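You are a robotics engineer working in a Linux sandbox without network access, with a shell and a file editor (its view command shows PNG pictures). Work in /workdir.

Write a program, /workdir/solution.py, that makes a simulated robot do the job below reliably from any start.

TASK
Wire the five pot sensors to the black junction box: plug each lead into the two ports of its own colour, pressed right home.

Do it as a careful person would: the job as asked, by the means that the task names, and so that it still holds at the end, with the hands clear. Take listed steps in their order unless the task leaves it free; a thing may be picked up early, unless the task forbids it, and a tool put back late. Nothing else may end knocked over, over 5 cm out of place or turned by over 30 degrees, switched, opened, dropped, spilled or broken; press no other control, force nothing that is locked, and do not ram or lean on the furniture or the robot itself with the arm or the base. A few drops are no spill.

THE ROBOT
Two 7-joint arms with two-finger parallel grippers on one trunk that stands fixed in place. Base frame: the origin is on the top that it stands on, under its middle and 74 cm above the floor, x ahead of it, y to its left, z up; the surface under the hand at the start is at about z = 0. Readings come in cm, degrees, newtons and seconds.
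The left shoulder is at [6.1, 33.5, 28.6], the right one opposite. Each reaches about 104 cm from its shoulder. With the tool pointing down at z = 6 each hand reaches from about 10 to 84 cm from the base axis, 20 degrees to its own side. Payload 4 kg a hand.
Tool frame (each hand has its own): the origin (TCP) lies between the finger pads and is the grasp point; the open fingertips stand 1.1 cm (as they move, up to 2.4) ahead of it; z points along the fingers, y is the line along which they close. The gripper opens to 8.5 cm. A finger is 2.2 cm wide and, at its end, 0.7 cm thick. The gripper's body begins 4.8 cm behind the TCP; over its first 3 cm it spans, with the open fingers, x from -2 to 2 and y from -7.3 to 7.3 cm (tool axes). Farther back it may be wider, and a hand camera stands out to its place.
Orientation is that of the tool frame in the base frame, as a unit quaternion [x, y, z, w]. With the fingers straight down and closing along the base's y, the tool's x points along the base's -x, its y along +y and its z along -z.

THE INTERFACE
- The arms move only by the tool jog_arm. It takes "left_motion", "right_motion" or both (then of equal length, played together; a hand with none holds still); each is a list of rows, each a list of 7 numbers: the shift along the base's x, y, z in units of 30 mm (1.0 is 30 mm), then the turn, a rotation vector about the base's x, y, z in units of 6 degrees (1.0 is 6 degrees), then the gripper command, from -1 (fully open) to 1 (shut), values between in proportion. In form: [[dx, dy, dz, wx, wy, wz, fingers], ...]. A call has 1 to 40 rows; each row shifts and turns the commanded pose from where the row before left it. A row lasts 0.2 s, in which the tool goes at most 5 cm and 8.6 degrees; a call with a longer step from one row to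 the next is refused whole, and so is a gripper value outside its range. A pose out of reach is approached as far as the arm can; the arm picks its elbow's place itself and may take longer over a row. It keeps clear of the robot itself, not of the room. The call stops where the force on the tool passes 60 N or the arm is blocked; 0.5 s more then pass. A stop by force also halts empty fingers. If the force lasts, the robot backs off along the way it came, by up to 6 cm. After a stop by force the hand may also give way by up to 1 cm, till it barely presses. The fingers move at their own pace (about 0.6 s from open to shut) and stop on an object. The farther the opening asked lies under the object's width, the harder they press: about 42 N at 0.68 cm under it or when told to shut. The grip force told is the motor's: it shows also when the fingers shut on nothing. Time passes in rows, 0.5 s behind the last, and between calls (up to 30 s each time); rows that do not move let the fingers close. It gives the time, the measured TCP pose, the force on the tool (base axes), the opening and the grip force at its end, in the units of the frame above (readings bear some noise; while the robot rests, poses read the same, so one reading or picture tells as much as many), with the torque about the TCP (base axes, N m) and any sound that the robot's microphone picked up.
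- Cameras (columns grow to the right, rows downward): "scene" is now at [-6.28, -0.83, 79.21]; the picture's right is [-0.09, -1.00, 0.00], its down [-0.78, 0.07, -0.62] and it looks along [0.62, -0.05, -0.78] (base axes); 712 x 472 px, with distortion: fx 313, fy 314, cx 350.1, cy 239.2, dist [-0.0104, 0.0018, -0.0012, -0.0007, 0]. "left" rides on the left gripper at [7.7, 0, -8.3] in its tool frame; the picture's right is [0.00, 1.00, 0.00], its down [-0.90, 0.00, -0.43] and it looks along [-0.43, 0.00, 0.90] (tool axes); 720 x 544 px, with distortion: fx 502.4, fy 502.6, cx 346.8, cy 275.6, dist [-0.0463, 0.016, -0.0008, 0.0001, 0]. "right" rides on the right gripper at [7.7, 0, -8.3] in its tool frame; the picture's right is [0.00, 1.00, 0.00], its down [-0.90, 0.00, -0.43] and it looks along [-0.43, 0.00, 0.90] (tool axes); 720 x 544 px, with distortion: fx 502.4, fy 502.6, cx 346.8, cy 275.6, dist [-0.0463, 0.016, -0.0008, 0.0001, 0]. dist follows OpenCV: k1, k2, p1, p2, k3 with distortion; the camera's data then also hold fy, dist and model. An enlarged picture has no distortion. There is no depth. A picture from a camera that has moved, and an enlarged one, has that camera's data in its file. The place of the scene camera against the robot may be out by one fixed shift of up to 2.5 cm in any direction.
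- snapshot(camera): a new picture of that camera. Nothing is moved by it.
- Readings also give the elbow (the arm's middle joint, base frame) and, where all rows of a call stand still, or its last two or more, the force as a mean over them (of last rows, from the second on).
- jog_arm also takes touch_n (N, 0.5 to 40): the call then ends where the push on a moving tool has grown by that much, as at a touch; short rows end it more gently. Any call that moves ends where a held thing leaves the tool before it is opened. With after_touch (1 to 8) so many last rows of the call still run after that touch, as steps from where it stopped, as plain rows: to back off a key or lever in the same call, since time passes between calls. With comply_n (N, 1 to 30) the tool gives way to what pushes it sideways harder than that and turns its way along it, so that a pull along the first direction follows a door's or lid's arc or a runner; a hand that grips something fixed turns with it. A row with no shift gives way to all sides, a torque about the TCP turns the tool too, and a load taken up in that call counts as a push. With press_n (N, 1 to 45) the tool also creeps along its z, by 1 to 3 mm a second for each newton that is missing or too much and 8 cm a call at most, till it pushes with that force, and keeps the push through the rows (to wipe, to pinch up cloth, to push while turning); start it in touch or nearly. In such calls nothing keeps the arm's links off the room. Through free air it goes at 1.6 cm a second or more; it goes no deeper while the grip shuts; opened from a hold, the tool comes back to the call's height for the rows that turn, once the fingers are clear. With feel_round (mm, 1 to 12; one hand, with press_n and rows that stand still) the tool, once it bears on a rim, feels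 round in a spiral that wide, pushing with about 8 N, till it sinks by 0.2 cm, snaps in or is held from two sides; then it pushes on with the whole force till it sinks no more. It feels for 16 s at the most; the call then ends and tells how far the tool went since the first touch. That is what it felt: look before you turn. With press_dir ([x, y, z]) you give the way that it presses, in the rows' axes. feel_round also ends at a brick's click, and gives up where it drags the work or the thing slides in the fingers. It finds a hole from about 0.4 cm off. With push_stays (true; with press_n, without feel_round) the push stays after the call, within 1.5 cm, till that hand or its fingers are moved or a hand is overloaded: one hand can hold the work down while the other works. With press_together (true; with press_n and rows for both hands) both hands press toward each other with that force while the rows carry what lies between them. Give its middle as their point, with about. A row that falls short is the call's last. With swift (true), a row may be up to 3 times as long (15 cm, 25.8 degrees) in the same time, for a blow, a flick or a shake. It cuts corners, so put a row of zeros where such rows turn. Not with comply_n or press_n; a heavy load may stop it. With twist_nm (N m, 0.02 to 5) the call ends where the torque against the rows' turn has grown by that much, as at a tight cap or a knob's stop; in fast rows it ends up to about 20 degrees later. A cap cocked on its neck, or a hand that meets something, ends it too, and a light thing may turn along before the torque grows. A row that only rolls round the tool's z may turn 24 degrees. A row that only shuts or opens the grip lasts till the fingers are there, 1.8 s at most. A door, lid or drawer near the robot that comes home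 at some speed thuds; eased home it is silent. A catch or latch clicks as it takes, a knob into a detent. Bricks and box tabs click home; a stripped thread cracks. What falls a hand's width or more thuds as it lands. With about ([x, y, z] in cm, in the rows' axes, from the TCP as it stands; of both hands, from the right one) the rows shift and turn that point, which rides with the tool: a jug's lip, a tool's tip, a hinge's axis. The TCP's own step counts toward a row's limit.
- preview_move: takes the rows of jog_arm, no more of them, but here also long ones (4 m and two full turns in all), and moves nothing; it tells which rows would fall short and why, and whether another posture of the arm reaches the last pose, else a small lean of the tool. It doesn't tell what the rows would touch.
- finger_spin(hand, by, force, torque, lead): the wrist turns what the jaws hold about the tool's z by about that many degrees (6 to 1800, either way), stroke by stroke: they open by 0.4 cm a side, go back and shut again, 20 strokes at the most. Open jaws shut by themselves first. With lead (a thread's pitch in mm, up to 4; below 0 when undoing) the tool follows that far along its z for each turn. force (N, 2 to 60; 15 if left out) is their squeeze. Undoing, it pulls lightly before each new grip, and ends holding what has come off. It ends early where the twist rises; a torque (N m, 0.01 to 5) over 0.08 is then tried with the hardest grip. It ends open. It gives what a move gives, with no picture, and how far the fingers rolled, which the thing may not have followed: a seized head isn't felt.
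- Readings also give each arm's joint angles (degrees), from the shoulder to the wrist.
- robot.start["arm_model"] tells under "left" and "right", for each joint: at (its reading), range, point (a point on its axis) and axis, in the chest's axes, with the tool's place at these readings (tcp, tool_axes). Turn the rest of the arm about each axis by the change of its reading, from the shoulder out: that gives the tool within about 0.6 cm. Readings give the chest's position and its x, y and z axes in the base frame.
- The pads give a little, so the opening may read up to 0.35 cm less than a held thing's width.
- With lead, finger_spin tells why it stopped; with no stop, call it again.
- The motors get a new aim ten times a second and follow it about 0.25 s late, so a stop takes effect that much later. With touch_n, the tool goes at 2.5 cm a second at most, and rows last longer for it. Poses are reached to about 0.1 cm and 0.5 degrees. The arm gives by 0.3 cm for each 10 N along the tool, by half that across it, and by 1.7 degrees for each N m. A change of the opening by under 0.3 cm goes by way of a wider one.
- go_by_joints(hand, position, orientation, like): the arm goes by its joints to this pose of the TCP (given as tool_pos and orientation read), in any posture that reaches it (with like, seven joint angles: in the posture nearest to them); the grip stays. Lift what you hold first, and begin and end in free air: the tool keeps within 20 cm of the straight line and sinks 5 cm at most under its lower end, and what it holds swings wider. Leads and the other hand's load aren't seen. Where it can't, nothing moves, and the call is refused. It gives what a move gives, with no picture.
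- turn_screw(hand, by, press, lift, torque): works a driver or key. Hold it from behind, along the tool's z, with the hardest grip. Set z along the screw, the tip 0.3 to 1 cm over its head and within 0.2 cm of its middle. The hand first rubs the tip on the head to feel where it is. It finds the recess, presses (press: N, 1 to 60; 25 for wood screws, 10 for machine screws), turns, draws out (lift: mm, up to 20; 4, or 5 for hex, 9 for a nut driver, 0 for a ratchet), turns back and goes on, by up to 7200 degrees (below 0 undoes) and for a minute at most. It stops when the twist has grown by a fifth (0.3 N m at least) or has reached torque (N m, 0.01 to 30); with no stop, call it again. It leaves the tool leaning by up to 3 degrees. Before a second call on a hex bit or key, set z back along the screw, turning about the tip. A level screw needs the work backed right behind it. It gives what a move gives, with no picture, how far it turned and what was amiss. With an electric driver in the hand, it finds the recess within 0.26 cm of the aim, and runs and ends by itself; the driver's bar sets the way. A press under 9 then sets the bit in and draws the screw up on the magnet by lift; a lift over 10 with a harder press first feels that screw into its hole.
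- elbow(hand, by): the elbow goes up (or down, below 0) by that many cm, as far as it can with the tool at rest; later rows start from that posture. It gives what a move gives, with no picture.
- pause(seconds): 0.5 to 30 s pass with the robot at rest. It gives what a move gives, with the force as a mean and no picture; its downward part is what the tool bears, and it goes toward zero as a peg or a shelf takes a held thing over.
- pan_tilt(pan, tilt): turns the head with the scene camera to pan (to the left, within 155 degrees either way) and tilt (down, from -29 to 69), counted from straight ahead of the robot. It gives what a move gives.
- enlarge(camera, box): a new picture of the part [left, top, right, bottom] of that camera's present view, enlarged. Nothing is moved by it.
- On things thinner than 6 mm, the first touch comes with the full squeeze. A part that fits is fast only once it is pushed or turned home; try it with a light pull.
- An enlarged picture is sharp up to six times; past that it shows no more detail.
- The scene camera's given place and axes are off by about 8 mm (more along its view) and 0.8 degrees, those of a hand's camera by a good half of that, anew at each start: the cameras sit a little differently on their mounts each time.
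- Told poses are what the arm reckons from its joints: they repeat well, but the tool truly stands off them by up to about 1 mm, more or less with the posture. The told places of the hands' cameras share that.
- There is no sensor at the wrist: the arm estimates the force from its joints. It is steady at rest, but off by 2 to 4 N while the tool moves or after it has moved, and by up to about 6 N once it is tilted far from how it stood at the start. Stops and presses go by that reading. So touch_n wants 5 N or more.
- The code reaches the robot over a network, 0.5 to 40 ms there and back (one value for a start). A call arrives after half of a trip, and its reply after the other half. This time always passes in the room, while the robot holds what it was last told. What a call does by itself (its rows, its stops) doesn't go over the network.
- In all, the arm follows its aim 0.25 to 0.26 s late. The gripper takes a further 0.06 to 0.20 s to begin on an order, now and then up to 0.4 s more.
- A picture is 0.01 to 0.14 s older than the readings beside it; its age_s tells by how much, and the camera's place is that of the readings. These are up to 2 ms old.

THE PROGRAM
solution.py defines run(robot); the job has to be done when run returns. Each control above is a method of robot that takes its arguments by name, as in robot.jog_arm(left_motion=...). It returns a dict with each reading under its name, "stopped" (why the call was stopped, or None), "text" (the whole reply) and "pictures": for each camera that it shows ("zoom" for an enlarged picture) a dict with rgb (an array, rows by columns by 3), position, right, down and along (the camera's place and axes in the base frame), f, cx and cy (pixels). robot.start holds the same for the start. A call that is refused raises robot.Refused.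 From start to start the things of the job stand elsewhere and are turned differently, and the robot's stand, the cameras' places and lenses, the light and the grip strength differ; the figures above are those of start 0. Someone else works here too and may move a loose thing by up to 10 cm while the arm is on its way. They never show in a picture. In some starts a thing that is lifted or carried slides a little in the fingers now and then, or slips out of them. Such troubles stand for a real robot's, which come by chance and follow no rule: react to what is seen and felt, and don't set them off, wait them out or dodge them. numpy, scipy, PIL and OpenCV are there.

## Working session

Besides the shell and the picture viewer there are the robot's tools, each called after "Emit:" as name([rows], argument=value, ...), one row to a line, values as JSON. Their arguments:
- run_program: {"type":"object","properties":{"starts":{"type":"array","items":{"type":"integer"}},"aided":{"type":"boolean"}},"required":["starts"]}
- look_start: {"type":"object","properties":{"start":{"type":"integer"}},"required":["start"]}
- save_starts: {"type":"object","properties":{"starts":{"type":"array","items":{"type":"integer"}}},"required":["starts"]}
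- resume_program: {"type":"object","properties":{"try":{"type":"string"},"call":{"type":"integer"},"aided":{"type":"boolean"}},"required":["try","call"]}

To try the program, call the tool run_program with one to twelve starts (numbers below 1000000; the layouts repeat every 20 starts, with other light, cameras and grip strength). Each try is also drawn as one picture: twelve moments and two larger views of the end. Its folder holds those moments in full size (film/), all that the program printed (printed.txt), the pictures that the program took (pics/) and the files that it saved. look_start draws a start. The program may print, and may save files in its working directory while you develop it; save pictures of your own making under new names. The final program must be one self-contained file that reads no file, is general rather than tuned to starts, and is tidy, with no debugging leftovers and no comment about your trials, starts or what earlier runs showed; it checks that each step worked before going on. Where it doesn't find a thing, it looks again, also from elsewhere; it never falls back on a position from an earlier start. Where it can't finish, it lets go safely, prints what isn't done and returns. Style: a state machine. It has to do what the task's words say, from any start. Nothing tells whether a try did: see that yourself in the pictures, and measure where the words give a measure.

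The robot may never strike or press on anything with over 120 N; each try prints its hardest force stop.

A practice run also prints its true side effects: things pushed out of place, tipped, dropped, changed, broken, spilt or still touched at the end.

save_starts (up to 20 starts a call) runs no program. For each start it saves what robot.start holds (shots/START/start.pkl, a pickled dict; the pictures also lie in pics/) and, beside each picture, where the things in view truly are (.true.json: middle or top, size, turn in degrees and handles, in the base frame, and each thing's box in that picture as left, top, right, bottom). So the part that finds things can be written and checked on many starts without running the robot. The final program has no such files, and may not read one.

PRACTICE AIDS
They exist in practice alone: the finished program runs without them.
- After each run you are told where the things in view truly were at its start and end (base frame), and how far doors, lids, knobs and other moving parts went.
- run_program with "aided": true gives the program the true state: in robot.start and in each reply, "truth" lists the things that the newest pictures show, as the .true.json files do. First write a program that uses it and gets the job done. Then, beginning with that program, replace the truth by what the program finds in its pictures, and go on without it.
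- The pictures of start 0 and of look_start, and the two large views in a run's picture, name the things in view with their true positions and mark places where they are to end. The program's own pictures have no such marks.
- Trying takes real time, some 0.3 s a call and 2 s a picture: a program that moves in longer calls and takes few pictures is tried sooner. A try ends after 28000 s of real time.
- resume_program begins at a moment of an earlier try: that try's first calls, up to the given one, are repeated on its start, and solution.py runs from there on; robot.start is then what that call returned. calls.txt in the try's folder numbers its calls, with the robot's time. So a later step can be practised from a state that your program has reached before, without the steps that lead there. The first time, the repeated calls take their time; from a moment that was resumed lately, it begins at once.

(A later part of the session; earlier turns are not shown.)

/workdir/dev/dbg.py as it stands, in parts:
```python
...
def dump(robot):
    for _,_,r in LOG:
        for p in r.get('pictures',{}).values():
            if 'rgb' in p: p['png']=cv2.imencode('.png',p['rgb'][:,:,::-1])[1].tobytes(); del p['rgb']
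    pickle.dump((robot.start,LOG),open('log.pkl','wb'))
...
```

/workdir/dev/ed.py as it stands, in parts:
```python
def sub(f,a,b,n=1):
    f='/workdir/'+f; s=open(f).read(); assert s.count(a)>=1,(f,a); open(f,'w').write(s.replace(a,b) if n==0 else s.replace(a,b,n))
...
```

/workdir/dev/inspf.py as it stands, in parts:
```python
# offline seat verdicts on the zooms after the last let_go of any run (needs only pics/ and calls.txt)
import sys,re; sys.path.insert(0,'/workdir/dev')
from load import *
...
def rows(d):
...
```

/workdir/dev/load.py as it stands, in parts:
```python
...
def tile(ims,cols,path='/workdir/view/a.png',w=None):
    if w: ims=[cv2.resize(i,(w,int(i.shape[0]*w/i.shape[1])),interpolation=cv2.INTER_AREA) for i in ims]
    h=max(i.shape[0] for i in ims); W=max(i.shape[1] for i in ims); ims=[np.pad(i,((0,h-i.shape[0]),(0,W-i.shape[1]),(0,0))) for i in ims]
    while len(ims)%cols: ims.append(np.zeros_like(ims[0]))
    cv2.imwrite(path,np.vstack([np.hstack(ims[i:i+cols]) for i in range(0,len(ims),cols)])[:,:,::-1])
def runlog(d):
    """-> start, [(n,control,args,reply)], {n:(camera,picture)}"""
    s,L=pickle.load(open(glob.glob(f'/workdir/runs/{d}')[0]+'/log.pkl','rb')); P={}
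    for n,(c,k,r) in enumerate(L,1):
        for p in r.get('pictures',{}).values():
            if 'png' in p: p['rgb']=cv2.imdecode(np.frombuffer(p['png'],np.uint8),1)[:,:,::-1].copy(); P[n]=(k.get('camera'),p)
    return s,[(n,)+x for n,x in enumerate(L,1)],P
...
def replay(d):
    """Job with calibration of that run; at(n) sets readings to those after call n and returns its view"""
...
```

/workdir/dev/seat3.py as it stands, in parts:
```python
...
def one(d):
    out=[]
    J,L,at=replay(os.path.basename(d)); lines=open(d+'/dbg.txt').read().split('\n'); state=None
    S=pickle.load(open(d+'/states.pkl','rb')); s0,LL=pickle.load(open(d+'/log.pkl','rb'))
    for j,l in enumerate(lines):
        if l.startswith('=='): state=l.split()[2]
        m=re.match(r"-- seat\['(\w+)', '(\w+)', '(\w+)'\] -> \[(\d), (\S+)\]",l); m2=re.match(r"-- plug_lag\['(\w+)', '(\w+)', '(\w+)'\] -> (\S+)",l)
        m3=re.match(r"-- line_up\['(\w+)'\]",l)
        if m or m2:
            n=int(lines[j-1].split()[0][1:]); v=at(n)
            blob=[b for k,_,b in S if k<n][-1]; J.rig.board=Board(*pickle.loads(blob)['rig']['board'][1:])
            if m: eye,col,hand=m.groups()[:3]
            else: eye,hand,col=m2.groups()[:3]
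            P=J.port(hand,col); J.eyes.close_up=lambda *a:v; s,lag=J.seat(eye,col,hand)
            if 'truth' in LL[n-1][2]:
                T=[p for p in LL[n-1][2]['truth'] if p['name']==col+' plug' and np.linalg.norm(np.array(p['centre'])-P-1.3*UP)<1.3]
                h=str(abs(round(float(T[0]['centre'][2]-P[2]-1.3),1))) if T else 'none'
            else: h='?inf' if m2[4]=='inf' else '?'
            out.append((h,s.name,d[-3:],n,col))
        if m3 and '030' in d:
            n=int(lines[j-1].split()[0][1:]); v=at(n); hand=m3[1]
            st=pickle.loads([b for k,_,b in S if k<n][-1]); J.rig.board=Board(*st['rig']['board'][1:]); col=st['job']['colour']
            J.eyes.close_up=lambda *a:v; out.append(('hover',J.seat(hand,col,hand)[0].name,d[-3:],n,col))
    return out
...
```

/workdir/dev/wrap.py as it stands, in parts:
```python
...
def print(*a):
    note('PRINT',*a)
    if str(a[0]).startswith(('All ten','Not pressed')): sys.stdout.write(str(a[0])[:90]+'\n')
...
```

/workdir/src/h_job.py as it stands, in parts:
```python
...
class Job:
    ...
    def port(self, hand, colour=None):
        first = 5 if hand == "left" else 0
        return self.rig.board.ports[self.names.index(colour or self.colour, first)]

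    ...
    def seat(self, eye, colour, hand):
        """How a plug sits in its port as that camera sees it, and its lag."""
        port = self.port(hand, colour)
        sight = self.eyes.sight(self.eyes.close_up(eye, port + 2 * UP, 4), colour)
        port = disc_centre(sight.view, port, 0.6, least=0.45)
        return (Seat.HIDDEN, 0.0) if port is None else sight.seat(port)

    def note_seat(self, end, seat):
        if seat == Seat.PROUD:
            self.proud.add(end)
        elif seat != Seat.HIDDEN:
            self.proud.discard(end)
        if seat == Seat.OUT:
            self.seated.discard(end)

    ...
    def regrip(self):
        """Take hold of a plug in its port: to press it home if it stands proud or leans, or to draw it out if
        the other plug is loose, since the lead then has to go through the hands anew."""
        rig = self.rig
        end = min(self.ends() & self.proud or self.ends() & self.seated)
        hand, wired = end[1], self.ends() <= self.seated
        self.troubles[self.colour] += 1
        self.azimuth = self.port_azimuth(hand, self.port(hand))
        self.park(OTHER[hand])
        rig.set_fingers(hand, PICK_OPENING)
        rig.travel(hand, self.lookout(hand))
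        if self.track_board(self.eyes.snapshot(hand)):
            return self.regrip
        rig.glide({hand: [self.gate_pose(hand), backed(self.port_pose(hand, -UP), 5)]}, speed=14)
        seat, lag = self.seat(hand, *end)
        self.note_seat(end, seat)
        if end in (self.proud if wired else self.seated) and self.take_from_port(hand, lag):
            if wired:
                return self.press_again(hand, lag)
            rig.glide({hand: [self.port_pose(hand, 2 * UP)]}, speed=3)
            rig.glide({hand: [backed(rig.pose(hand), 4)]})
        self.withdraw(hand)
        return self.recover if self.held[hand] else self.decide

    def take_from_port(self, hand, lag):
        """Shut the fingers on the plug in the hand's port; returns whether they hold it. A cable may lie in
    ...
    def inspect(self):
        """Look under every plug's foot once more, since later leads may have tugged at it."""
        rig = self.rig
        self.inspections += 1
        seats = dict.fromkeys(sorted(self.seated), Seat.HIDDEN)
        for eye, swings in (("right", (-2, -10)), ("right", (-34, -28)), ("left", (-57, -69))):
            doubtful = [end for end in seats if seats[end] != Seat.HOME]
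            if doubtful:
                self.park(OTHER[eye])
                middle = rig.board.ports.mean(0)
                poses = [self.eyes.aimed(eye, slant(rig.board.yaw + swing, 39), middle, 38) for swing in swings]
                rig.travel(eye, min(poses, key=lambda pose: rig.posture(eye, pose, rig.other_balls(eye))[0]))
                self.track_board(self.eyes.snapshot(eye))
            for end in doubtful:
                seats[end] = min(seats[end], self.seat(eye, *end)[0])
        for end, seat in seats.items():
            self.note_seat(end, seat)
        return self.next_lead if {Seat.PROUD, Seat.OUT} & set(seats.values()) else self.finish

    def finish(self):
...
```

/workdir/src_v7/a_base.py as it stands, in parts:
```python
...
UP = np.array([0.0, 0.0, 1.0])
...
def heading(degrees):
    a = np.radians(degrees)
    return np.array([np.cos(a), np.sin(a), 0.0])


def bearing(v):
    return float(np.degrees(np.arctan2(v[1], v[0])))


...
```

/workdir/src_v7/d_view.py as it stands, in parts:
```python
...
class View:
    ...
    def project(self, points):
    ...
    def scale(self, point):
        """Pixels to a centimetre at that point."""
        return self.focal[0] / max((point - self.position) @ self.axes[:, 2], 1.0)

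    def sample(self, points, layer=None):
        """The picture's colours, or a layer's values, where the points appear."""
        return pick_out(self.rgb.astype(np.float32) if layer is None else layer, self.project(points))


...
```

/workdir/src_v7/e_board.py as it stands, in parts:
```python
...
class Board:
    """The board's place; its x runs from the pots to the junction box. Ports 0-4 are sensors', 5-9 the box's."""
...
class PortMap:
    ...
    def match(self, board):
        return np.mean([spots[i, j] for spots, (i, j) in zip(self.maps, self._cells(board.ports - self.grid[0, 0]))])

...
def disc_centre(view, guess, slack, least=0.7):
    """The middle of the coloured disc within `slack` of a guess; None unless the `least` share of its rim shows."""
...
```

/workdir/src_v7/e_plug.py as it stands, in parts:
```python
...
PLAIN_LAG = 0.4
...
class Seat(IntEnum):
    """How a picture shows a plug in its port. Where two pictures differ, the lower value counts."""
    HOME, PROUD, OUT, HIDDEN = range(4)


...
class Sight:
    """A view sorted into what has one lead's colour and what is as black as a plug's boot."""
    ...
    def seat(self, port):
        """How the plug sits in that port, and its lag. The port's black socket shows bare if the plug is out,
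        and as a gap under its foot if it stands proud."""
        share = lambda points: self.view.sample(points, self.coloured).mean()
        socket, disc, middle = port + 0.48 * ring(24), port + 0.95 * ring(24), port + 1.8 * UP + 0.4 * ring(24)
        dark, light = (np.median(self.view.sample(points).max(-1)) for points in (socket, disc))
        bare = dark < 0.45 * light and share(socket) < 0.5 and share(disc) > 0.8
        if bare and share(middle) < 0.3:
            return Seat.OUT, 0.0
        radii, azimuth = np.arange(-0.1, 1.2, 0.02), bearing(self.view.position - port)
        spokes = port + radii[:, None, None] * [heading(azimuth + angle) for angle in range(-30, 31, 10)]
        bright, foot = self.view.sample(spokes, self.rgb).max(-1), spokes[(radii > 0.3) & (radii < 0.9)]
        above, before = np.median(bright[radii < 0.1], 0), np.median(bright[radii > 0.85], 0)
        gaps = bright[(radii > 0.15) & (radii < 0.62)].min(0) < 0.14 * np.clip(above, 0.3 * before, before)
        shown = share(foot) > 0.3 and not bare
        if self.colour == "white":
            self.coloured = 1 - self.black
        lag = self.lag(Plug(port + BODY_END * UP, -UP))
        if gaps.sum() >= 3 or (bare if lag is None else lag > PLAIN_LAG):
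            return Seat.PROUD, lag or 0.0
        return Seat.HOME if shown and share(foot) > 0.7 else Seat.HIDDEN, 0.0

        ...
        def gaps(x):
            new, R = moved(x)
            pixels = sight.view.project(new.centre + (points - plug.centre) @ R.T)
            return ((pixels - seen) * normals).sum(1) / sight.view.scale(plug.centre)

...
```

```bash
cd /workdir && cat > dev/seat4.py <<'EOF'
import sys,re; sys.path.insert(0,'/workdir/dev')
from load import *
from multiprocessing import Pool
def gapcount(s,port):
    radii, azimuth = np.arange(-0.1, 1.2, 0.02), bearing(s.view.position - port)
    spokes = port + radii[:, None, None] * [heading(azimuth + angle) for angle in range(-30, 31, 10)]
    bright = s.view.sample(spokes, s.rgb).max(-1)
    above, before = np.median(bright[radii < 0.1], 0), np.median(bright[radii > 0.85], 0)
    ratio=bright[(radii > 0.15) & (radii < 0.62)].min(0)/np.clip(above, 0.3 * before, before)
    return int((ratio<0.14).sum()), float(np.sort(ratio)[2])
def one(d):
    out=[]
    J,L,at=replay(os.path.basename(d)); lines=open(d+'/dbg.txt').read().split('\n'); state=None
    S=pickle.load(open(d+'/states.pkl','rb')); s0,LL=pickle.load(open(d+'/log.pkl','rb'))
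    for j,l in enumerate(lines):
        if l.startswith('=='): state=l.split()[2]
        m=re.match(r"-- seat\['(\w+)', '(\w+)', '(\w+)'\] -> \[(\d), (\S+)\]",l); m2=re.match(r"-- plug_lag\['(\w+)', '(\w+)', '(\w+)'\] -> (\S+)",l)
        if m or m2:
            n=int(lines[j-1].split()[0][1:]); v=at(n)
            blob=[b for k,_,b in S if k<n][-1]; J.rig.board=Board(*pickle.loads(blob)['rig']['board'][1:])
            if m: eye,col,hand=m.groups()[:3]
            else: eye,hand,col=m2.groups()[:3]
            P=J.port(hand,col); J.eyes.close_up=lambda *a:v; s,lag=J.seat(eye,col,hand)
            sight=J.eyes.sight(v,col); port=disc_centre(sight.view,P,0.6,least=0.45)
            g=(-1,9) if port is None else gapcount(sight,port)
            if 'truth' not in LL[n-1][2]: continue
            T=[p for p in LL[n-1][2]['truth'] if p['name']==col+' plug' and np.linalg.norm(np.array(p['centre'])-P-1.3*UP)<1.3]
            h=abs(round(float(T[0]['centre'][2]-P[2]-1.3),1)) if T else 9
            c=sight.view.project(P+0.5*UP).astype(int); k=int(1.7*sight.view.scale(P)); crop=np.pad(v.rgb,((k,k),(k,k),(0,0)))[c[1]:c[1]+2*k,c[0]:c[0]+2*k]
            out.append(dict(h=h,tilt=T[0].get('tilt') if T else None,seat=s.name,lag=round(lag,2),gaps=g[0],ratio=round(g[1],2),run=d[-3:],n=n,col=col,hand=hand,eye=eye,state=state,crop=cv2.resize(crop,(200,200),interpolation=cv2.INTER_AREA)))
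    return out
R=sum(Pool(3).map(one,sorted(glob.glob('/workdir/runs/03[01]_start*')+glob.glob('/workdir/runs/029_start*'))),[])
pickle.dump(R,open('/tmp/seat4.pkl','wb'))
print(len(R)); print(sorted(Counter((r['state'],r['h'],r['seat'],r['gaps']>=3) for r in R).items()))
EOF
time python3 dev/seat4.py
```

```text
998
[(('inspect', 0.0, 'HIDDEN', False), 66), (('inspect', 0.0, 'HOME', False), 412), (('inspect', 0.1, 'HIDDEN', False), 9), (('inspect', 0.1, 'HOME', False), 84), (('inspect', 0.1, 'PROUD', True), 1), (('inspect', 0.2, 'HIDDEN', False), 1), (('inspect', 0.2, 'HOME', False), 6), (('inspect', 0.2, 'PROUD', True), 5), (('inspect', 0.3, 'HIDDEN', False), 1), (('inspect', 0.3, 'PROUD', True), 19), (('inspect', 0.4, 'PROUD', True), 3), (('inspect', 9, 'OUT', False), 2), (('inspect', 9, 'PROUD', False), 1), (('let_go', 0.0, 'HIDDEN', False), 22), (('let_go', 0.0, 'HOME', False), 261), (('let_go', 0.1, 'HIDDEN', False), 5), (('let_go', 0.1, 'HOME', False), 55), (('let_go', 0.1, 'PROUD', False), 1), (('let_go', 0.1, 'PROUD', True), 3), (('regrip', 0.0, 'HIDDEN', False), 2), (('regrip', 0.0, 'HOME', False), 15), (('regrip', 0.1, 'HOME', False), 8), (('regrip', 0.2, 'PROUD', True), 3), (('regrip', 0.3, 'PROUD', True), 9), (('regrip', 0.4, 'PROUD', True), 2), (('regrip', 9, 'HIDDEN', False), 1), (('regrip', 9, 'OUT', False), 1)]
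real	2m13.389s
user	4m11.289s
sys	0m8.030s
```

```bash
cd /workdir && python3 - <<'EOF'
import sys; sys.path.insert(0,'/workdir/dev')
from load import *
R=pickle.load(open('/tmp/seat4.pkl','rb'))
S=[r for r in R if (r['h'] in (0.2,) ) or (r['h']==0.1 and r['seat']=='PROUD')]
for r in S: print({k:v for k,v in r.items() if k!='crop'})
def lab(r):
    im=np.ascontiguousarray(r['crop']); cv2.putText(im,f"{r['run']}#{r['n']} {r['h']} {r['seat'][:2]} {r['ratio']}",(2,14),0,.45,(255,255,0),1); return im
tile([lab(r) for r in S],7,'/tmp/a.png')
import collections
for h in (0.0,0.1,0.2,0.3):
    x=np.array([r['ratio'] for r in R if r['h']==h and r['gaps']>=0 and r['seat']!='HIDDEN'])
    print(h,len(x),np.percentile(x,[0,1,5,25,50,90]))
EOF
```

```text
{'h': 0.2, 'tilt': 3, 'seat': 'HOME', 'lag': 0.0, 'gaps': 0, 'ratio': 0.64, 'run': '243', 'n': 424, 'col': 'yellow', 'hand': 'right', 'eye': 'right', 'state': 'inspect'}
{'h': 0.1, 'tilt': 8, 'seat': 'PROUD', 'lag': 0.0, 'gaps': 7, 'ratio': 0.02, 'run': '260', 'n': 445, 'col': 'green', 'hand': 'left', 'eye': 'left', 'state': 'let_go'}
{'h': 0.2, 'tilt': 3, 'seat': 'PROUD', 'lag': 0.26, 'gaps': 7, 'ratio': 0.04, 'run': '260', 'n': 454, 'col': 'green', 'hand': 'left', 'eye': 'left', 'state': 'regrip'}
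{'h': 0.2, 'tilt': 4, 'seat': 'PROUD', 'lag': 0.28, 'gaps': 7, 'ratio': 0.06, 'run': '260', 'n': 494, 'col': 'red', 'hand': 'right', 'eye': 'right', 'state': 'inspect'}
{'h': 0.2, 'tilt': 4, 'seat': 'PROUD', 'lag': 0.22, 'gaps': 3, 'ratio': 0.1, 'run': '260', 'n': 502, 'col': 'red', 'hand': 'right', 'eye': 'right', 'state': 'inspect'}
{'h': 0.2, 'tilt': 4, 'seat': 'HIDDEN', 'lag': 0.0, 'gaps': -1, 'ratio': 9, 'run': '260', 'n': 506, 'col': 'red', 'hand': 'right', 'eye': 'left', 'state': 'inspect'}
{'h': 0.2, 'tilt': 4, 'seat': 'PROUD', 'lag': 0.28, 'gaps': 6, 'ratio': 0.06, 'run': '260', 'n': 512, 'col': 'red', 'hand': 'right', 'eye': 'right', 'state': 'regrip'}
{'h': 0.1, 'tilt': 4, 'seat': 'PROUD', 'lag': 0.24, 'gaps': 3, 'ratio': 0.1, 'run': '260', 'n': 533, 'col': 'red', 'hand': 'right', 'eye': 'right', 'state': 'inspect'}
{'h': 0.1, 'tilt': 9, 'seat': 'PROUD', 'lag': 0.46, 'gaps': 2, 'ratio': 0.42, 'run': '261', 'n': 477, 'col': 'white', 'hand': 'right', 'eye': 'right', 'state': 'let_go'}
{'h': 0.2, 'tilt': 3, 'seat': 'HOME', 'lag': 0.0, 'gaps': 0, 'ratio': 0.21, 'run': '265', 'n': 479, 'col': 'blue', 'hand': 'left', 'eye': 'right', 'state': 'inspect'}
{'h': 0.2, 'tilt': 3, 'seat': 'PROUD', 'lag': 0.12, 'gaps': 3, 'ratio': 0.13, 'run': '265', 'n': 492, 'col': 'blue', 'hand': 'left', 'eye': 'right', 'state': 'inspect'}
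{'h': 0.2, 'tilt': 3, 'seat': 'HOME', 'lag': 0.0, 'gaps': 1, 'ratio': 0.97, 'run': '265', 'n': 497, 'col': 'blue', 'hand': 'left', 'eye': 'left', 'state': 'inspect'}
{'h': 0.2, 'tilt': 3, 'seat': 'HOME', 'lag': 0.0, 'gaps': 0, 'ratio': 0.24, 'run': '265', 'n': 531, 'col': 'blue', 'hand': 'right', 'eye': 'right', 'state': 'inspect'}
{'h': 0.2, 'tilt': 1, 'seat': 'PROUD', 'lag': 0.0, 'gaps': 4, 'ratio': 0.04, 'run': '266', 'n': 464, 'col': 'white', 'hand': 'left', 'eye': 'right', 'state': 'inspect'}
{'h': 0.2, 'tilt': 1, 'seat': 'PROUD', 'lag': 0.18, 'gaps': 7, 'ratio': 0.04, 'run': '266', 'n': 473, 'col': 'white', 'hand': 'left', 'eye': 'right', 'state': 'inspect'}
{'h': 0.2, 'tilt': 1, 'seat': 'HOME', 'lag': 0.0, 'gaps': 2, 'ratio': 0.89, 'run': '266', 'n': 480, 'col': 'white', 'hand': 'left', 'eye': 'left', 'state': 'inspect'}
{'h': 0.1, 'tilt': 6, 'seat': 'PROUD', 'lag': 0.28, 'gaps': 6, 'ratio': 0.05, 'run': '266', 'n': 496, 'col': 'green', 'hand': 'left', 'eye': 'left', 'state': 'let_go'}
{'h': 0.1, 'tilt': 8, 'seat': 'PROUD', 'lag': 0.0, 'gaps': 7, 'ratio': 0.03, 'run': '266', 'n': 521, 'col': 'green', 'hand': 'left', 'eye': 'left', 'state': 'let_go'}
{'h': 0.2, 'tilt': 1, 'seat': 'PROUD', 'lag': 0.0, 'gaps': 7, 'ratio': 0.03, 'run': '266', 'n': 536, 'col': 'white', 'hand': 'left', 'eye': 'left', 'state': 'regrip'}
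{'h': 0.2, 'tilt': 2, 'seat': 'HOME', 'lag': 0.0, 'gaps': 0, 'ratio': 0.21, 'run': '266', 'n': 659, 'col': 'blue', 'hand': 'right', 'eye': 'right', 'state': 'inspect'}
0.0 688 [0.42 0.53 0.63 0.77 0.89 1.01]
0.1 152 [0.02 0.04 0.22 0.51 0.71 0.99]
0.2 14 [0.03 0.03 0.04 0.04 0.12 0.82]
0.3 28 [0.02 0.02 0.03 0.05 0.05 0.07]
```

View /tmp/a.png

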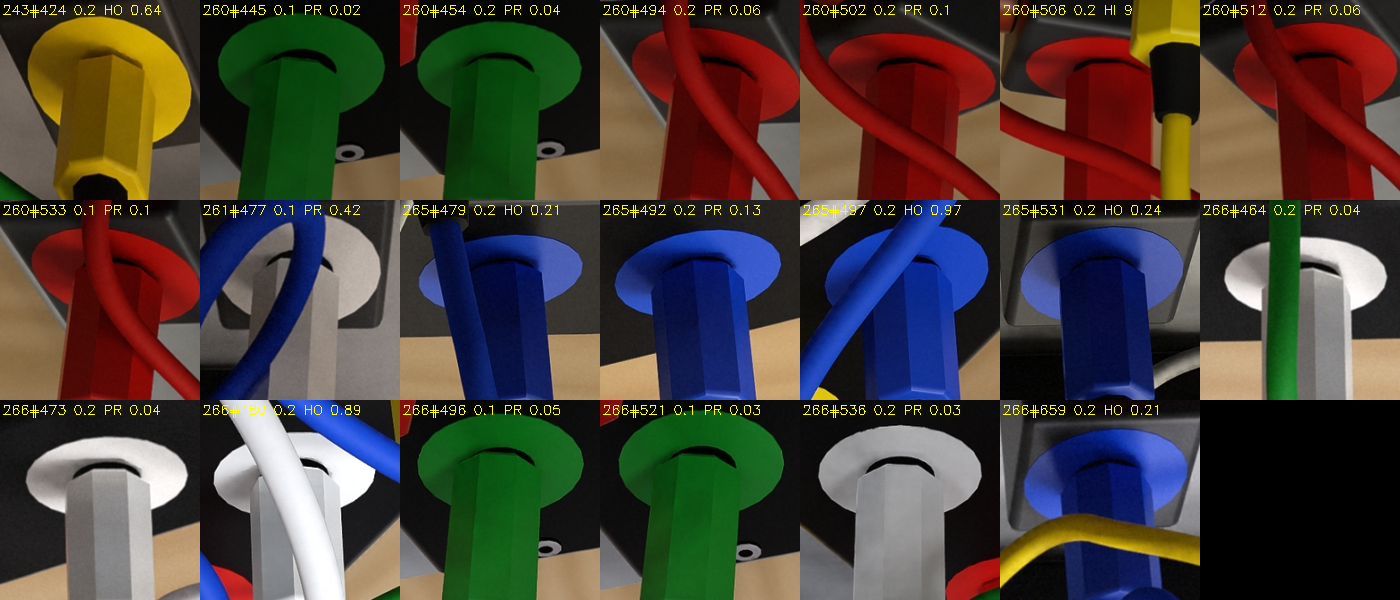

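```bash
cd /workdir && cat > dev/inspr.py <<'EOF'
import sys; sys.path.insert(0,'/workdir/dev')
from inspf import *
def ratio(s,port):
    radii, azimuth = np.arange(-0.1, 1.2, 0.02), bearing(s.view.position - port)
    spokes = port + radii[:, None, None] * [heading(azimuth + angle) for angle in range(-30, 31, 10)]
    bright = s.view.sample(spokes, s.rgb).max(-1)
    above, before = np.median(bright[radii < 0.1], 0), np.median(bright[radii > 0.85], 0)
    return float(np.sort(bright[(radii > 0.15) & (radii < 0.62)].min(0)/np.clip(above, 0.3 * before, before))[2])
R=[]
for d in sorted(sum((glob.glob('/workdir/runs/'+a) for a in sys.argv[1:]),[])):
    for r in rows(d):
        if r['c'] is None: continue
        s=Sight(r['v'],r['col'],r['white']); q=ratio(s,r['c']); seat,lag=s.seat(r['c'])
        v=r['v']; c=v.project(r['c']+0.8*UP).astype(int); k=int(2.2*v.scale(r['c'])); crop=np.pad(v.rgb,((k,k),(k,k),(0,0)))[c[1]:c[1]+2*k,c[0]:c[0]+2*k]
        im=cv2.resize(crop,(200,200),interpolation=cv2.INTER_AREA); cv2.putText(im,f"{r['run'][-3:]}#{r['n']} {seat.name[:2]} {q:.2f} {lag:.2f}",(2,14),0,.45,(255,255,0),1)
        R.append((q-(1 if seat.name not in('HOME','HIDDEN') else 0),im))
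R.sort(key=lambda r:r[0]); print(len(R),[round(r[0],2) for r in R[:21]]); tile([r[1] for r in R[:14]],7,'/tmp/a.png')
EOF
python3 dev/inspr.py '032_*'; python3 - <<'EOF'
import pickle
R=pickle.load(open('/tmp/seat4.pkl','rb'))
print([(r['run'],r['n'],r['h'],r['tilt'],r['ratio'],r['state'],r['seat']) for r in R if 0.14<=r['ratio']<0.42])
EOF
```

```text
134 [-0.93, -0.21, 0.25, 0.35, 0.42, 0.45, 0.51, 0.52, 0.57, 0.57, 0.58, 0.63, 0.63, 0.64, 0.64, 0.64, 0.65, 0.65, 0.66, 0.66, 0.67]
[('248', 170, 0.0, 0, 0.39, 'let_go', 'HIDDEN'), ('256', 385, 0.1, 3, 0.29, 'let_go', 'HOME'), ('258', 420, 0.0, 0, 0.39, 'inspect', 'HIDDEN'), ('260', 464, 0.1, 4, 0.36, 'let_go', 'HOME'), ('262', 450, 0.1, 3, 0.26, 'let_go', 'HOME'), ('262', 459, 0.1, 4, 0.16, 'regrip', 'HOME'), ('265', 448, 0.1, 4, 0.39, 'let_go', 'HOME'), ('265', 479, 0.2, 3, 0.21, 'inspect', 'HOME'), ('265', 531, 0.2, 3, 0.24, 'inspect', 'HOME'), ('266', 258, 0.1, 3, 0.27, 'let_go', 'HOME'), ('266', 336, 0.1, 3, 0.3, 'let_go', 'HOME'), ('266', 466, 0.1, 2, 0.39, 'inspect', 'HOME'), ('266', 562, 0.1, 3, 0.36, 'regrip', 'HOME'), ('266', 659, 0.2, 2, 0.21, 'inspect', 'HOME'), ('266', 664, 0.1, 3, 0.32, 'inspect', 'HOME'), ('269', 562, 0.1, 4, 0.29, 'inspect', 'HOME'), ('269', 568, 0.1, 3, 0.28, 'inspect', 'HOME'), ('269', 576, 0.1, 3, 0.33, 'inspect', 'HOME'), ('299', 416, 0.0, 0, 0.36, 'inspect', 'HIDDEN'), ('303', 190, 0.0, 1, 0.38, 'let_go', 'HIDDEN'), ('323', 184, 0.0, 0, 0.36, 'let_go', 'HIDDEN'), ('323', 427, 0.1, 4, 0.18, 'inspect', 'HOME'), ('323', 439, 0.1, 4, 0.18, 'inspect', 'HOME'), ('323', 445, 0.1, 4, 0.15, 'inspect', 'HOME'), ('323', 608, 9, None, 0.37, 'inspect', 'OUT'), ('323', 614, 9, None, 0.24, 'regrip', 'OUT'), ('280', 441, 0.0, 1, 0.39, 'inspect', 'HIDDEN'), ('280', 487, 0.0, 0, 0.41, 'inspect', 'HIDDEN'),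 ('281', 457, 0.0, 1, 0.38, 'inspect', 'HIDDEN'), ('281', 498, 0.0, 0, 0.33, 'inspect', 'HIDDEN'), ('281', 502, 0.1, 2, 0.17, 'inspect', 'HIDDEN'), ('282', 480, 0.1, 4, 0.3, 'inspect', 'HOME'), ('285', 472, 0.1, 3, 0.32, 'let_go', 'HOME'), ('285', 480, 0.1, 3, 0.4, 'inspect', 'HOME'), ('343', 430, 0.1, 4, 0.38, 'let_go', 'HOME')]
```

View /tmp/a.png

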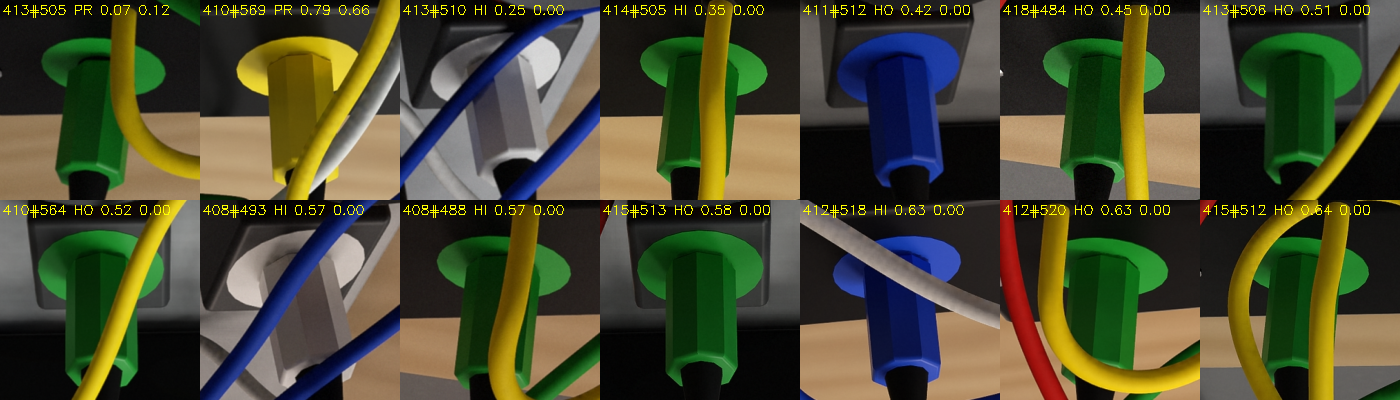

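```bash
cd /workdir && cp -r src src_v8 && python3 - <<'EOF'
import sys; sys.path.insert(0,'/workdir/dev')
from ed import *
P='src/e_plug.py'
sub(P,'''    """How a picture shows a plug in its port. Where two pictures differ, the lower value counts."""
    HOME, PROUD, OUT, HIDDEN = range(4)
''','''    """How a picture shows a plug in its port. Where two pictures differ, the lower value counts: a cable may hide
    a gap under the foot, or make a plug look high."""
    GAPING, HOME, HIGH, OUT, HIDDEN = range(5)
''')
sub(P,'''        if gaps.sum() >= 3 or (bare if lag is None else lag > PLAIN_LAG):
            return Seat.PROUD, lag or 0.0
''','''        if gaps.sum() >= 3:
            return Seat.GAPING, lag or 0.0
        if bare if lag is None else lag > PLAIN_LAG:
            return Seat.HIGH, lag or 0.0
''')
sub(H,'''        if seat == Seat.PROUD:
            self.proud.add(end)
''','''        if seat in (Seat.GAPING, Seat.HIGH):
            self.proud.add(end)
''')
sub(H,'''        seat, lag = self.seat(hand, *end)
        self.note_seat(end, seat)
        if end in (self.proud if wired else self.seated) and self.take_from_port(hand, lag):
''','''        seat, lag = self.seat(hand, *end)
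        if seat == Seat.OUT:
            self.note_seat(end, seat)
        elif self.take_from_port(hand, lag):
''')
sub(H,'''            doubtful = [end for end in seats if seats[end] != Seat.HOME]
''','''            doubtful = [end for end in seats if eye == "right" or seats[end] > Seat.HOME]
''')
sub(H,'''        return self.next_lead if {Seat.PROUD, Seat.OUT} & set(seats.values()) else self.finish
''','''        return self.finish if set(seats.values()) <= {Seat.HOME, Seat.HIDDEN} else self.next_lead
''')
sub(H,'''        """Look under every plug's foot once more, since later leads may have tugged at it."""''',
'''        """Look under every plug's foot from two sides, and if need be a third: later leads may have tugged at it."""''')
EOF
grep -n "Seat\." src/*.py dev/wrap.py dev/dbg.py; diff -r src src_v8; cat dev/wrap.py | head -60; cat dev/resume.py
```

```text
src/e_plug.py:155:            return Seat.OUT, 0.0
src/e_plug.py:166:            return Seat.GAPING, lag or 0.0
src/e_plug.py:168:            return Seat.HIGH, lag or 0.0
src/e_plug.py:169:        return Seat.HOME if shown and share(foot) > 0.7 else Seat.HIDDEN, 0.0
src/h_job.py:634:        return (Seat.HIDDEN, 0.0) if port is None else sight.seat(port)
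src/h_job.py:637:        if seat in (Seat.GAPING, Seat.HIGH):
src/h_job.py:639:        elif seat != Seat.HIDDEN:
src/h_job.py:641:        if seat == Seat.OUT:
src/h_job.py:710:        if seat == Seat.OUT:
src/h_job.py:729:            self.note_seat((self.colour, hand), Seat.OUT)
src/h_job.py:798:        seats = dict.fromkeys(sorted(self.seated), Seat.HIDDEN)
src/h_job.py:800:            doubtful = [end for end in seats if eye == "right" or seats[end] > Seat.HOME]
src/h_job.py:811:        return self.finish if set(seats.values()) <= {Seat.HOME, Seat.HIDDEN} else self.next_lead
dev/wrap.py:141:        note(f"-- FORCED {colour} {hand}"); return Seat.PROUD,0.0
diff -r src/e_plug.py src_v8/e_plug.py
29,31c29,30
<     """How a picture shows a plug in its port. Where two pictures differ, the lower value counts: a cable may hide
<     a gap under the foot, or make a plug look high."""
<     GAPING, HOME, HIGH, OUT, HIDDEN = range(5)
---
>     """How a picture shows a plug in its port. Where two pictures differ, the lower value counts."""
>     HOME, PROUD, OUT, HIDDEN = range(4)
165,168c164,165
<         if gaps.sum() >= 3:
<             return Seat.GAPING, lag or 0.0
<         if bare if lag is None else lag > PLAIN_LAG:
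<             return Seat.HIGH, lag or 0.0
---
>         if gaps.sum() >= 3 or (bare if lag is None else lag > PLAIN_LAG):
>             return Seat.PROUD, lag or 0.0
diff -r src/h_job.py src_v8/h_job.py
637c637
<         if seat in (Seat.GAPING, Seat.HIGH):
---
>         if seat == Seat.PROUD:
710,712c710,711
<         if seat == Seat.OUT:
<             self.note_seat(end, seat)
<         elif self.take_from_port(hand, lag):
---
>         self.note_seat(end, seat)
>         if end in (self.proud if wired else self.seated) and self.take_from_port(hand, lag):
795c794
<         """Look under every plug's foot from two sides, and if need be a third: later leads may have tugged at it."""
---
>         """Look under every plug's foot once more, since later leads may have tugged at it."""
800c799
<             doubtful = [end for end in seats if eye == "right" or seats[end] > Seat.HOME]
---
>             doubtful = [end for end in seats if seats[end] != Seat.HOME]
811c810
<         return self.finish if set(seats.values()) <= {Seat.HOME, Seat.HIDDEN} else self.next_lead
---
>         return self.next_lead if {Seat.PROUD, Seat.OUT} & set(seats.values()) else self.finish


import traceback, functools, base64, zlib
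def _short(v):
    if isinstance(v,Plug): return f"Plug({v.centre},{v.axis})"
    if isinstance(v,(list,tuple)): return '['+', '.join(_short(x) for x in v)+']'
    if callable(v): return v.__name__
    if isinstance(v,(float,np.floating)): return f"{v:.2f}"
    return str(v)
def _truths(J,c=None):
    t=truth(f"{c or J.colour} plug") or []
    return ' '.join(f"{p['centre']}t{p.get('tilt')}" for p in t)
def enc(v):
    if isinstance(v,Plug): return ('@P',v.centre,v.axis)
    if isinstance(v,Board): return ('@B',*v.origin[:2],v.yaw)
    if isinstance(v,Counter): return ('@C',{(k.__name__ if callable(k) else k):n for k,n in v.items()})
    if isinstance(v,dict): return {k:enc(x) for k,x in v.items()}
    if isinstance(v,list): return [enc(x) for x in v]
    if isinstance(v,set): return set(v)
    return v
def dec(v):
    if isinstance(v,tuple) and v and isinstance(v[0],str) and v[0][0]=='@':
        return Plug(*v[1:]) if v[0]=='@P' else Board(*v[1:]) if v[0]=='@B' else Counter(v[1])
    if isinstance(v,dict): return {k:dec(x) for k,x in v.items()}
    if isinstance(v,list): return [dec(x) for x in v]
    return v
STATES=[]
def _snap(J,name):
    STATES.append((len(LOG)+BASE,name,pickle.dumps(enc(dict(job={k:v for k,v in J.__dict__.items() if k not in('rig','eyes','survey')},
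      rig={k:v for k,v in J.rig.__dict__.items() if k not in('robot','reading','arm')},
      eyes={k:v for k,v in J.eyes.__dict__.items() if k not in('rig','first','discs')})))))
def _traced(name,state):
    f=getattr(Job,name)
    @functools.wraps(f)
    def g(self,*a,**k):
        if state:
            if self.rig.reading.get('time',0)>CAP or name==STOP: raise RuntimeError('time cap')
            note(f"== {self.colour} {name} held={ {h:_short(p) for h,p in self.held.items() if p} }"); _snap(self,name)
        try: r=f(self,*a,**k)
        except Exception as x:
            note(f"** {name} raised {type(x).__name__}: {x}"); raise
        if not state:
            c=[x for x in a if isinstance(x,str) and x in TINTS]
            note(f"-- {name}{[x for x in a if isinstance(x,str)]} -> {_short(r)} TRUTH {_truths(self,*c)}")
        return r
    setattr(Job,name,g)
for _n in 'survey search pick_up hand_over lay_down carry_to_port push_in let_go regrip recover finish inspect set_down'.split():
    if hasattr(Job,_n): _traced(_n,True)
for _n in 'free_plug line_up seat back_off take_from_port sweep_port track_board rock square_up tease'.split():
    if hasattr(Job,_n): _traced(_n,False)
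_th=Job.let_go
def let_go(self):
    h=self.holders()[0]; note(f"-- tip {self.tip_height(h):.2f}"); return _th(self)
Job.let_go=let_go
def _peek(rig):
    sc=View(rig.robot.start['pictures']['scene'],'scene',np.zeros(6))
    px=sc.project(np.array([rig.pose(h)[0]+[0,0,z] for h in HANDS for z in (-4,16)]))
    mid=(px.max(0)+px.min(0))/2; half=min(max(((px.max(0)-px.min(0))/2+25)/sc.size),0.49)*sc.size
    mid=np.clip(mid,half+1,sc.size-half-1)
    rig.call('enlarge',camera='scene',box=[int(v) for v in (*(mid-half),*(mid+half))])
# python dev/resume.py RUN CALL [state]  -> embeds that moment into solution.py (run build.sh first)
import sys,pickle,glob,zlib,base64
d=glob.glob(f'/workdir/runs/{sys.argv[1]}')[0]; n=int(sys.argv[2])
start,L=pickle.load(open(d+'/log.pkl','rb')); base=pickle.load(open(d+'/cal.pkl','rb')).get('base',0)
S=[s for s in pickle.load(open(d+'/states.pkl','rb')) if s[0]==n][-1]
start=dict(start); start.pop('truth',None); start['pictures']={k:dict(p,rgb=p['rgb'].shape) for k,p in start['pictures'].items()}
r=[r for _,_,r in L[:n-base] if 'left_tool_pos' in r][-1]; start['_reading']={k:v for k,v in r.items() if k not in('pictures','truth')}
blob=base64.b64encode(zlib.compress(pickle.dumps((start,n,sys.argv[3] if len(sys.argv)>3 else S[1],S[2])))).decode()
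s=open('/workdir/solution.py').read().replace('\nRESUME=None\n',f'\nRESUME="{blob}"\n'); open('/workdir/solution.py','w').write(s); print('resume',S[1],n)
```

```bash
cd /workdir && python3 - <<'EOF'
import sys; sys.path.insert(0,'/workdir/dev')
from ed import *
P='src/e_plug.py'
sub(P,'''        if gaps.sum() >= 3:
            return Seat.GAPING, lag or 0.0
        if bare if lag is None else lag > PLAIN_LAG:
            return Seat.HIGH, lag or 0.0
''','''        gaping, high = gaps.sum() >= 3, bare if lag is None else lag > PLAIN_LAG
        if gaping or high:
            return Seat.GAPING if gaping else Seat.HIGH, lag or 0.0
''')
sub('dev/wrap.py','Seat.PROUD','Seat.GAPING')
EOF
./build.sh final && cp solution.py final_v2.py && md5sum solution.py && python3 dev/inspf.py '032_start41[03]' && diff final_v1.py solution.py
```

```text
519ace66a1059d32097ffee1dffbb559  solution.py
032_start410  | . 562b:HIDDEN . . . . . . 569y:HIGH0.66 . | 574b:HOME 575y:HOME
032_start413  | . . 505g:GAPING0.12 . . . . 510w:HIDDEN . . | 516g:HIDDEN 517w:HIDDEN | 521w:HOME
428,429c428,430
<     """How a picture shows a plug in its port. Where two pictures differ, the lower value counts."""
<     HOME, PROUD, OUT, HIDDEN = range(4)
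---
>     """How a picture shows a plug in its port. Where two pictures differ, the lower value counts: a cable may hide
>     a gap under the foot, or make a plug look high."""
>     GAPING, HOME, HIGH, OUT, HIDDEN = range(5)
563,564c564,566
<         if gaps.sum() >= 3 or (bare if lag is None else lag > PLAIN_LAG):
<             return Seat.PROUD, lag or 0.0
---
>         gaping, high = gaps.sum() >= 3, bare if lag is None else lag > PLAIN_LAG
>         if gaping or high:
>             return Seat.GAPING if gaping else Seat.HIGH, lag or 0.0
1548c1550
<         if seat == Seat.PROUD:
---
>         if seat in (Seat.GAPING, Seat.HIGH):
1621,1622c1623,1625
<         self.note_seat(end, seat)
<         if end in (self.proud if wired else self.seated) and self.take_from_port(hand, lag):
---
>         if seat == Seat.OUT:
>             self.note_seat(end, seat)
>         elif self.take_from_port(hand, lag):
1705c1708
<         """Look under every plug's foot once more, since later leads may have tugged at it."""
---
>         """Look under every plug's foot from two sides, and if need be a third: later leads may have tugged at it."""
1710c1713
<             doubtful = [end for end in seats if seats[end] != Seat.HOME]
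---
>             doubtful = [end for end in seats if eye == "right" or seats[end] > Seat.HOME]
1721c1724
<         return self.next_lead if {Seat.PROUD, Seat.OUT} & set(seats.values()) else self.finish
---
>         return self.finish if set(seats.values()) <= {Seat.HOME, Seat.HIDDEN} else self.next_lead
```

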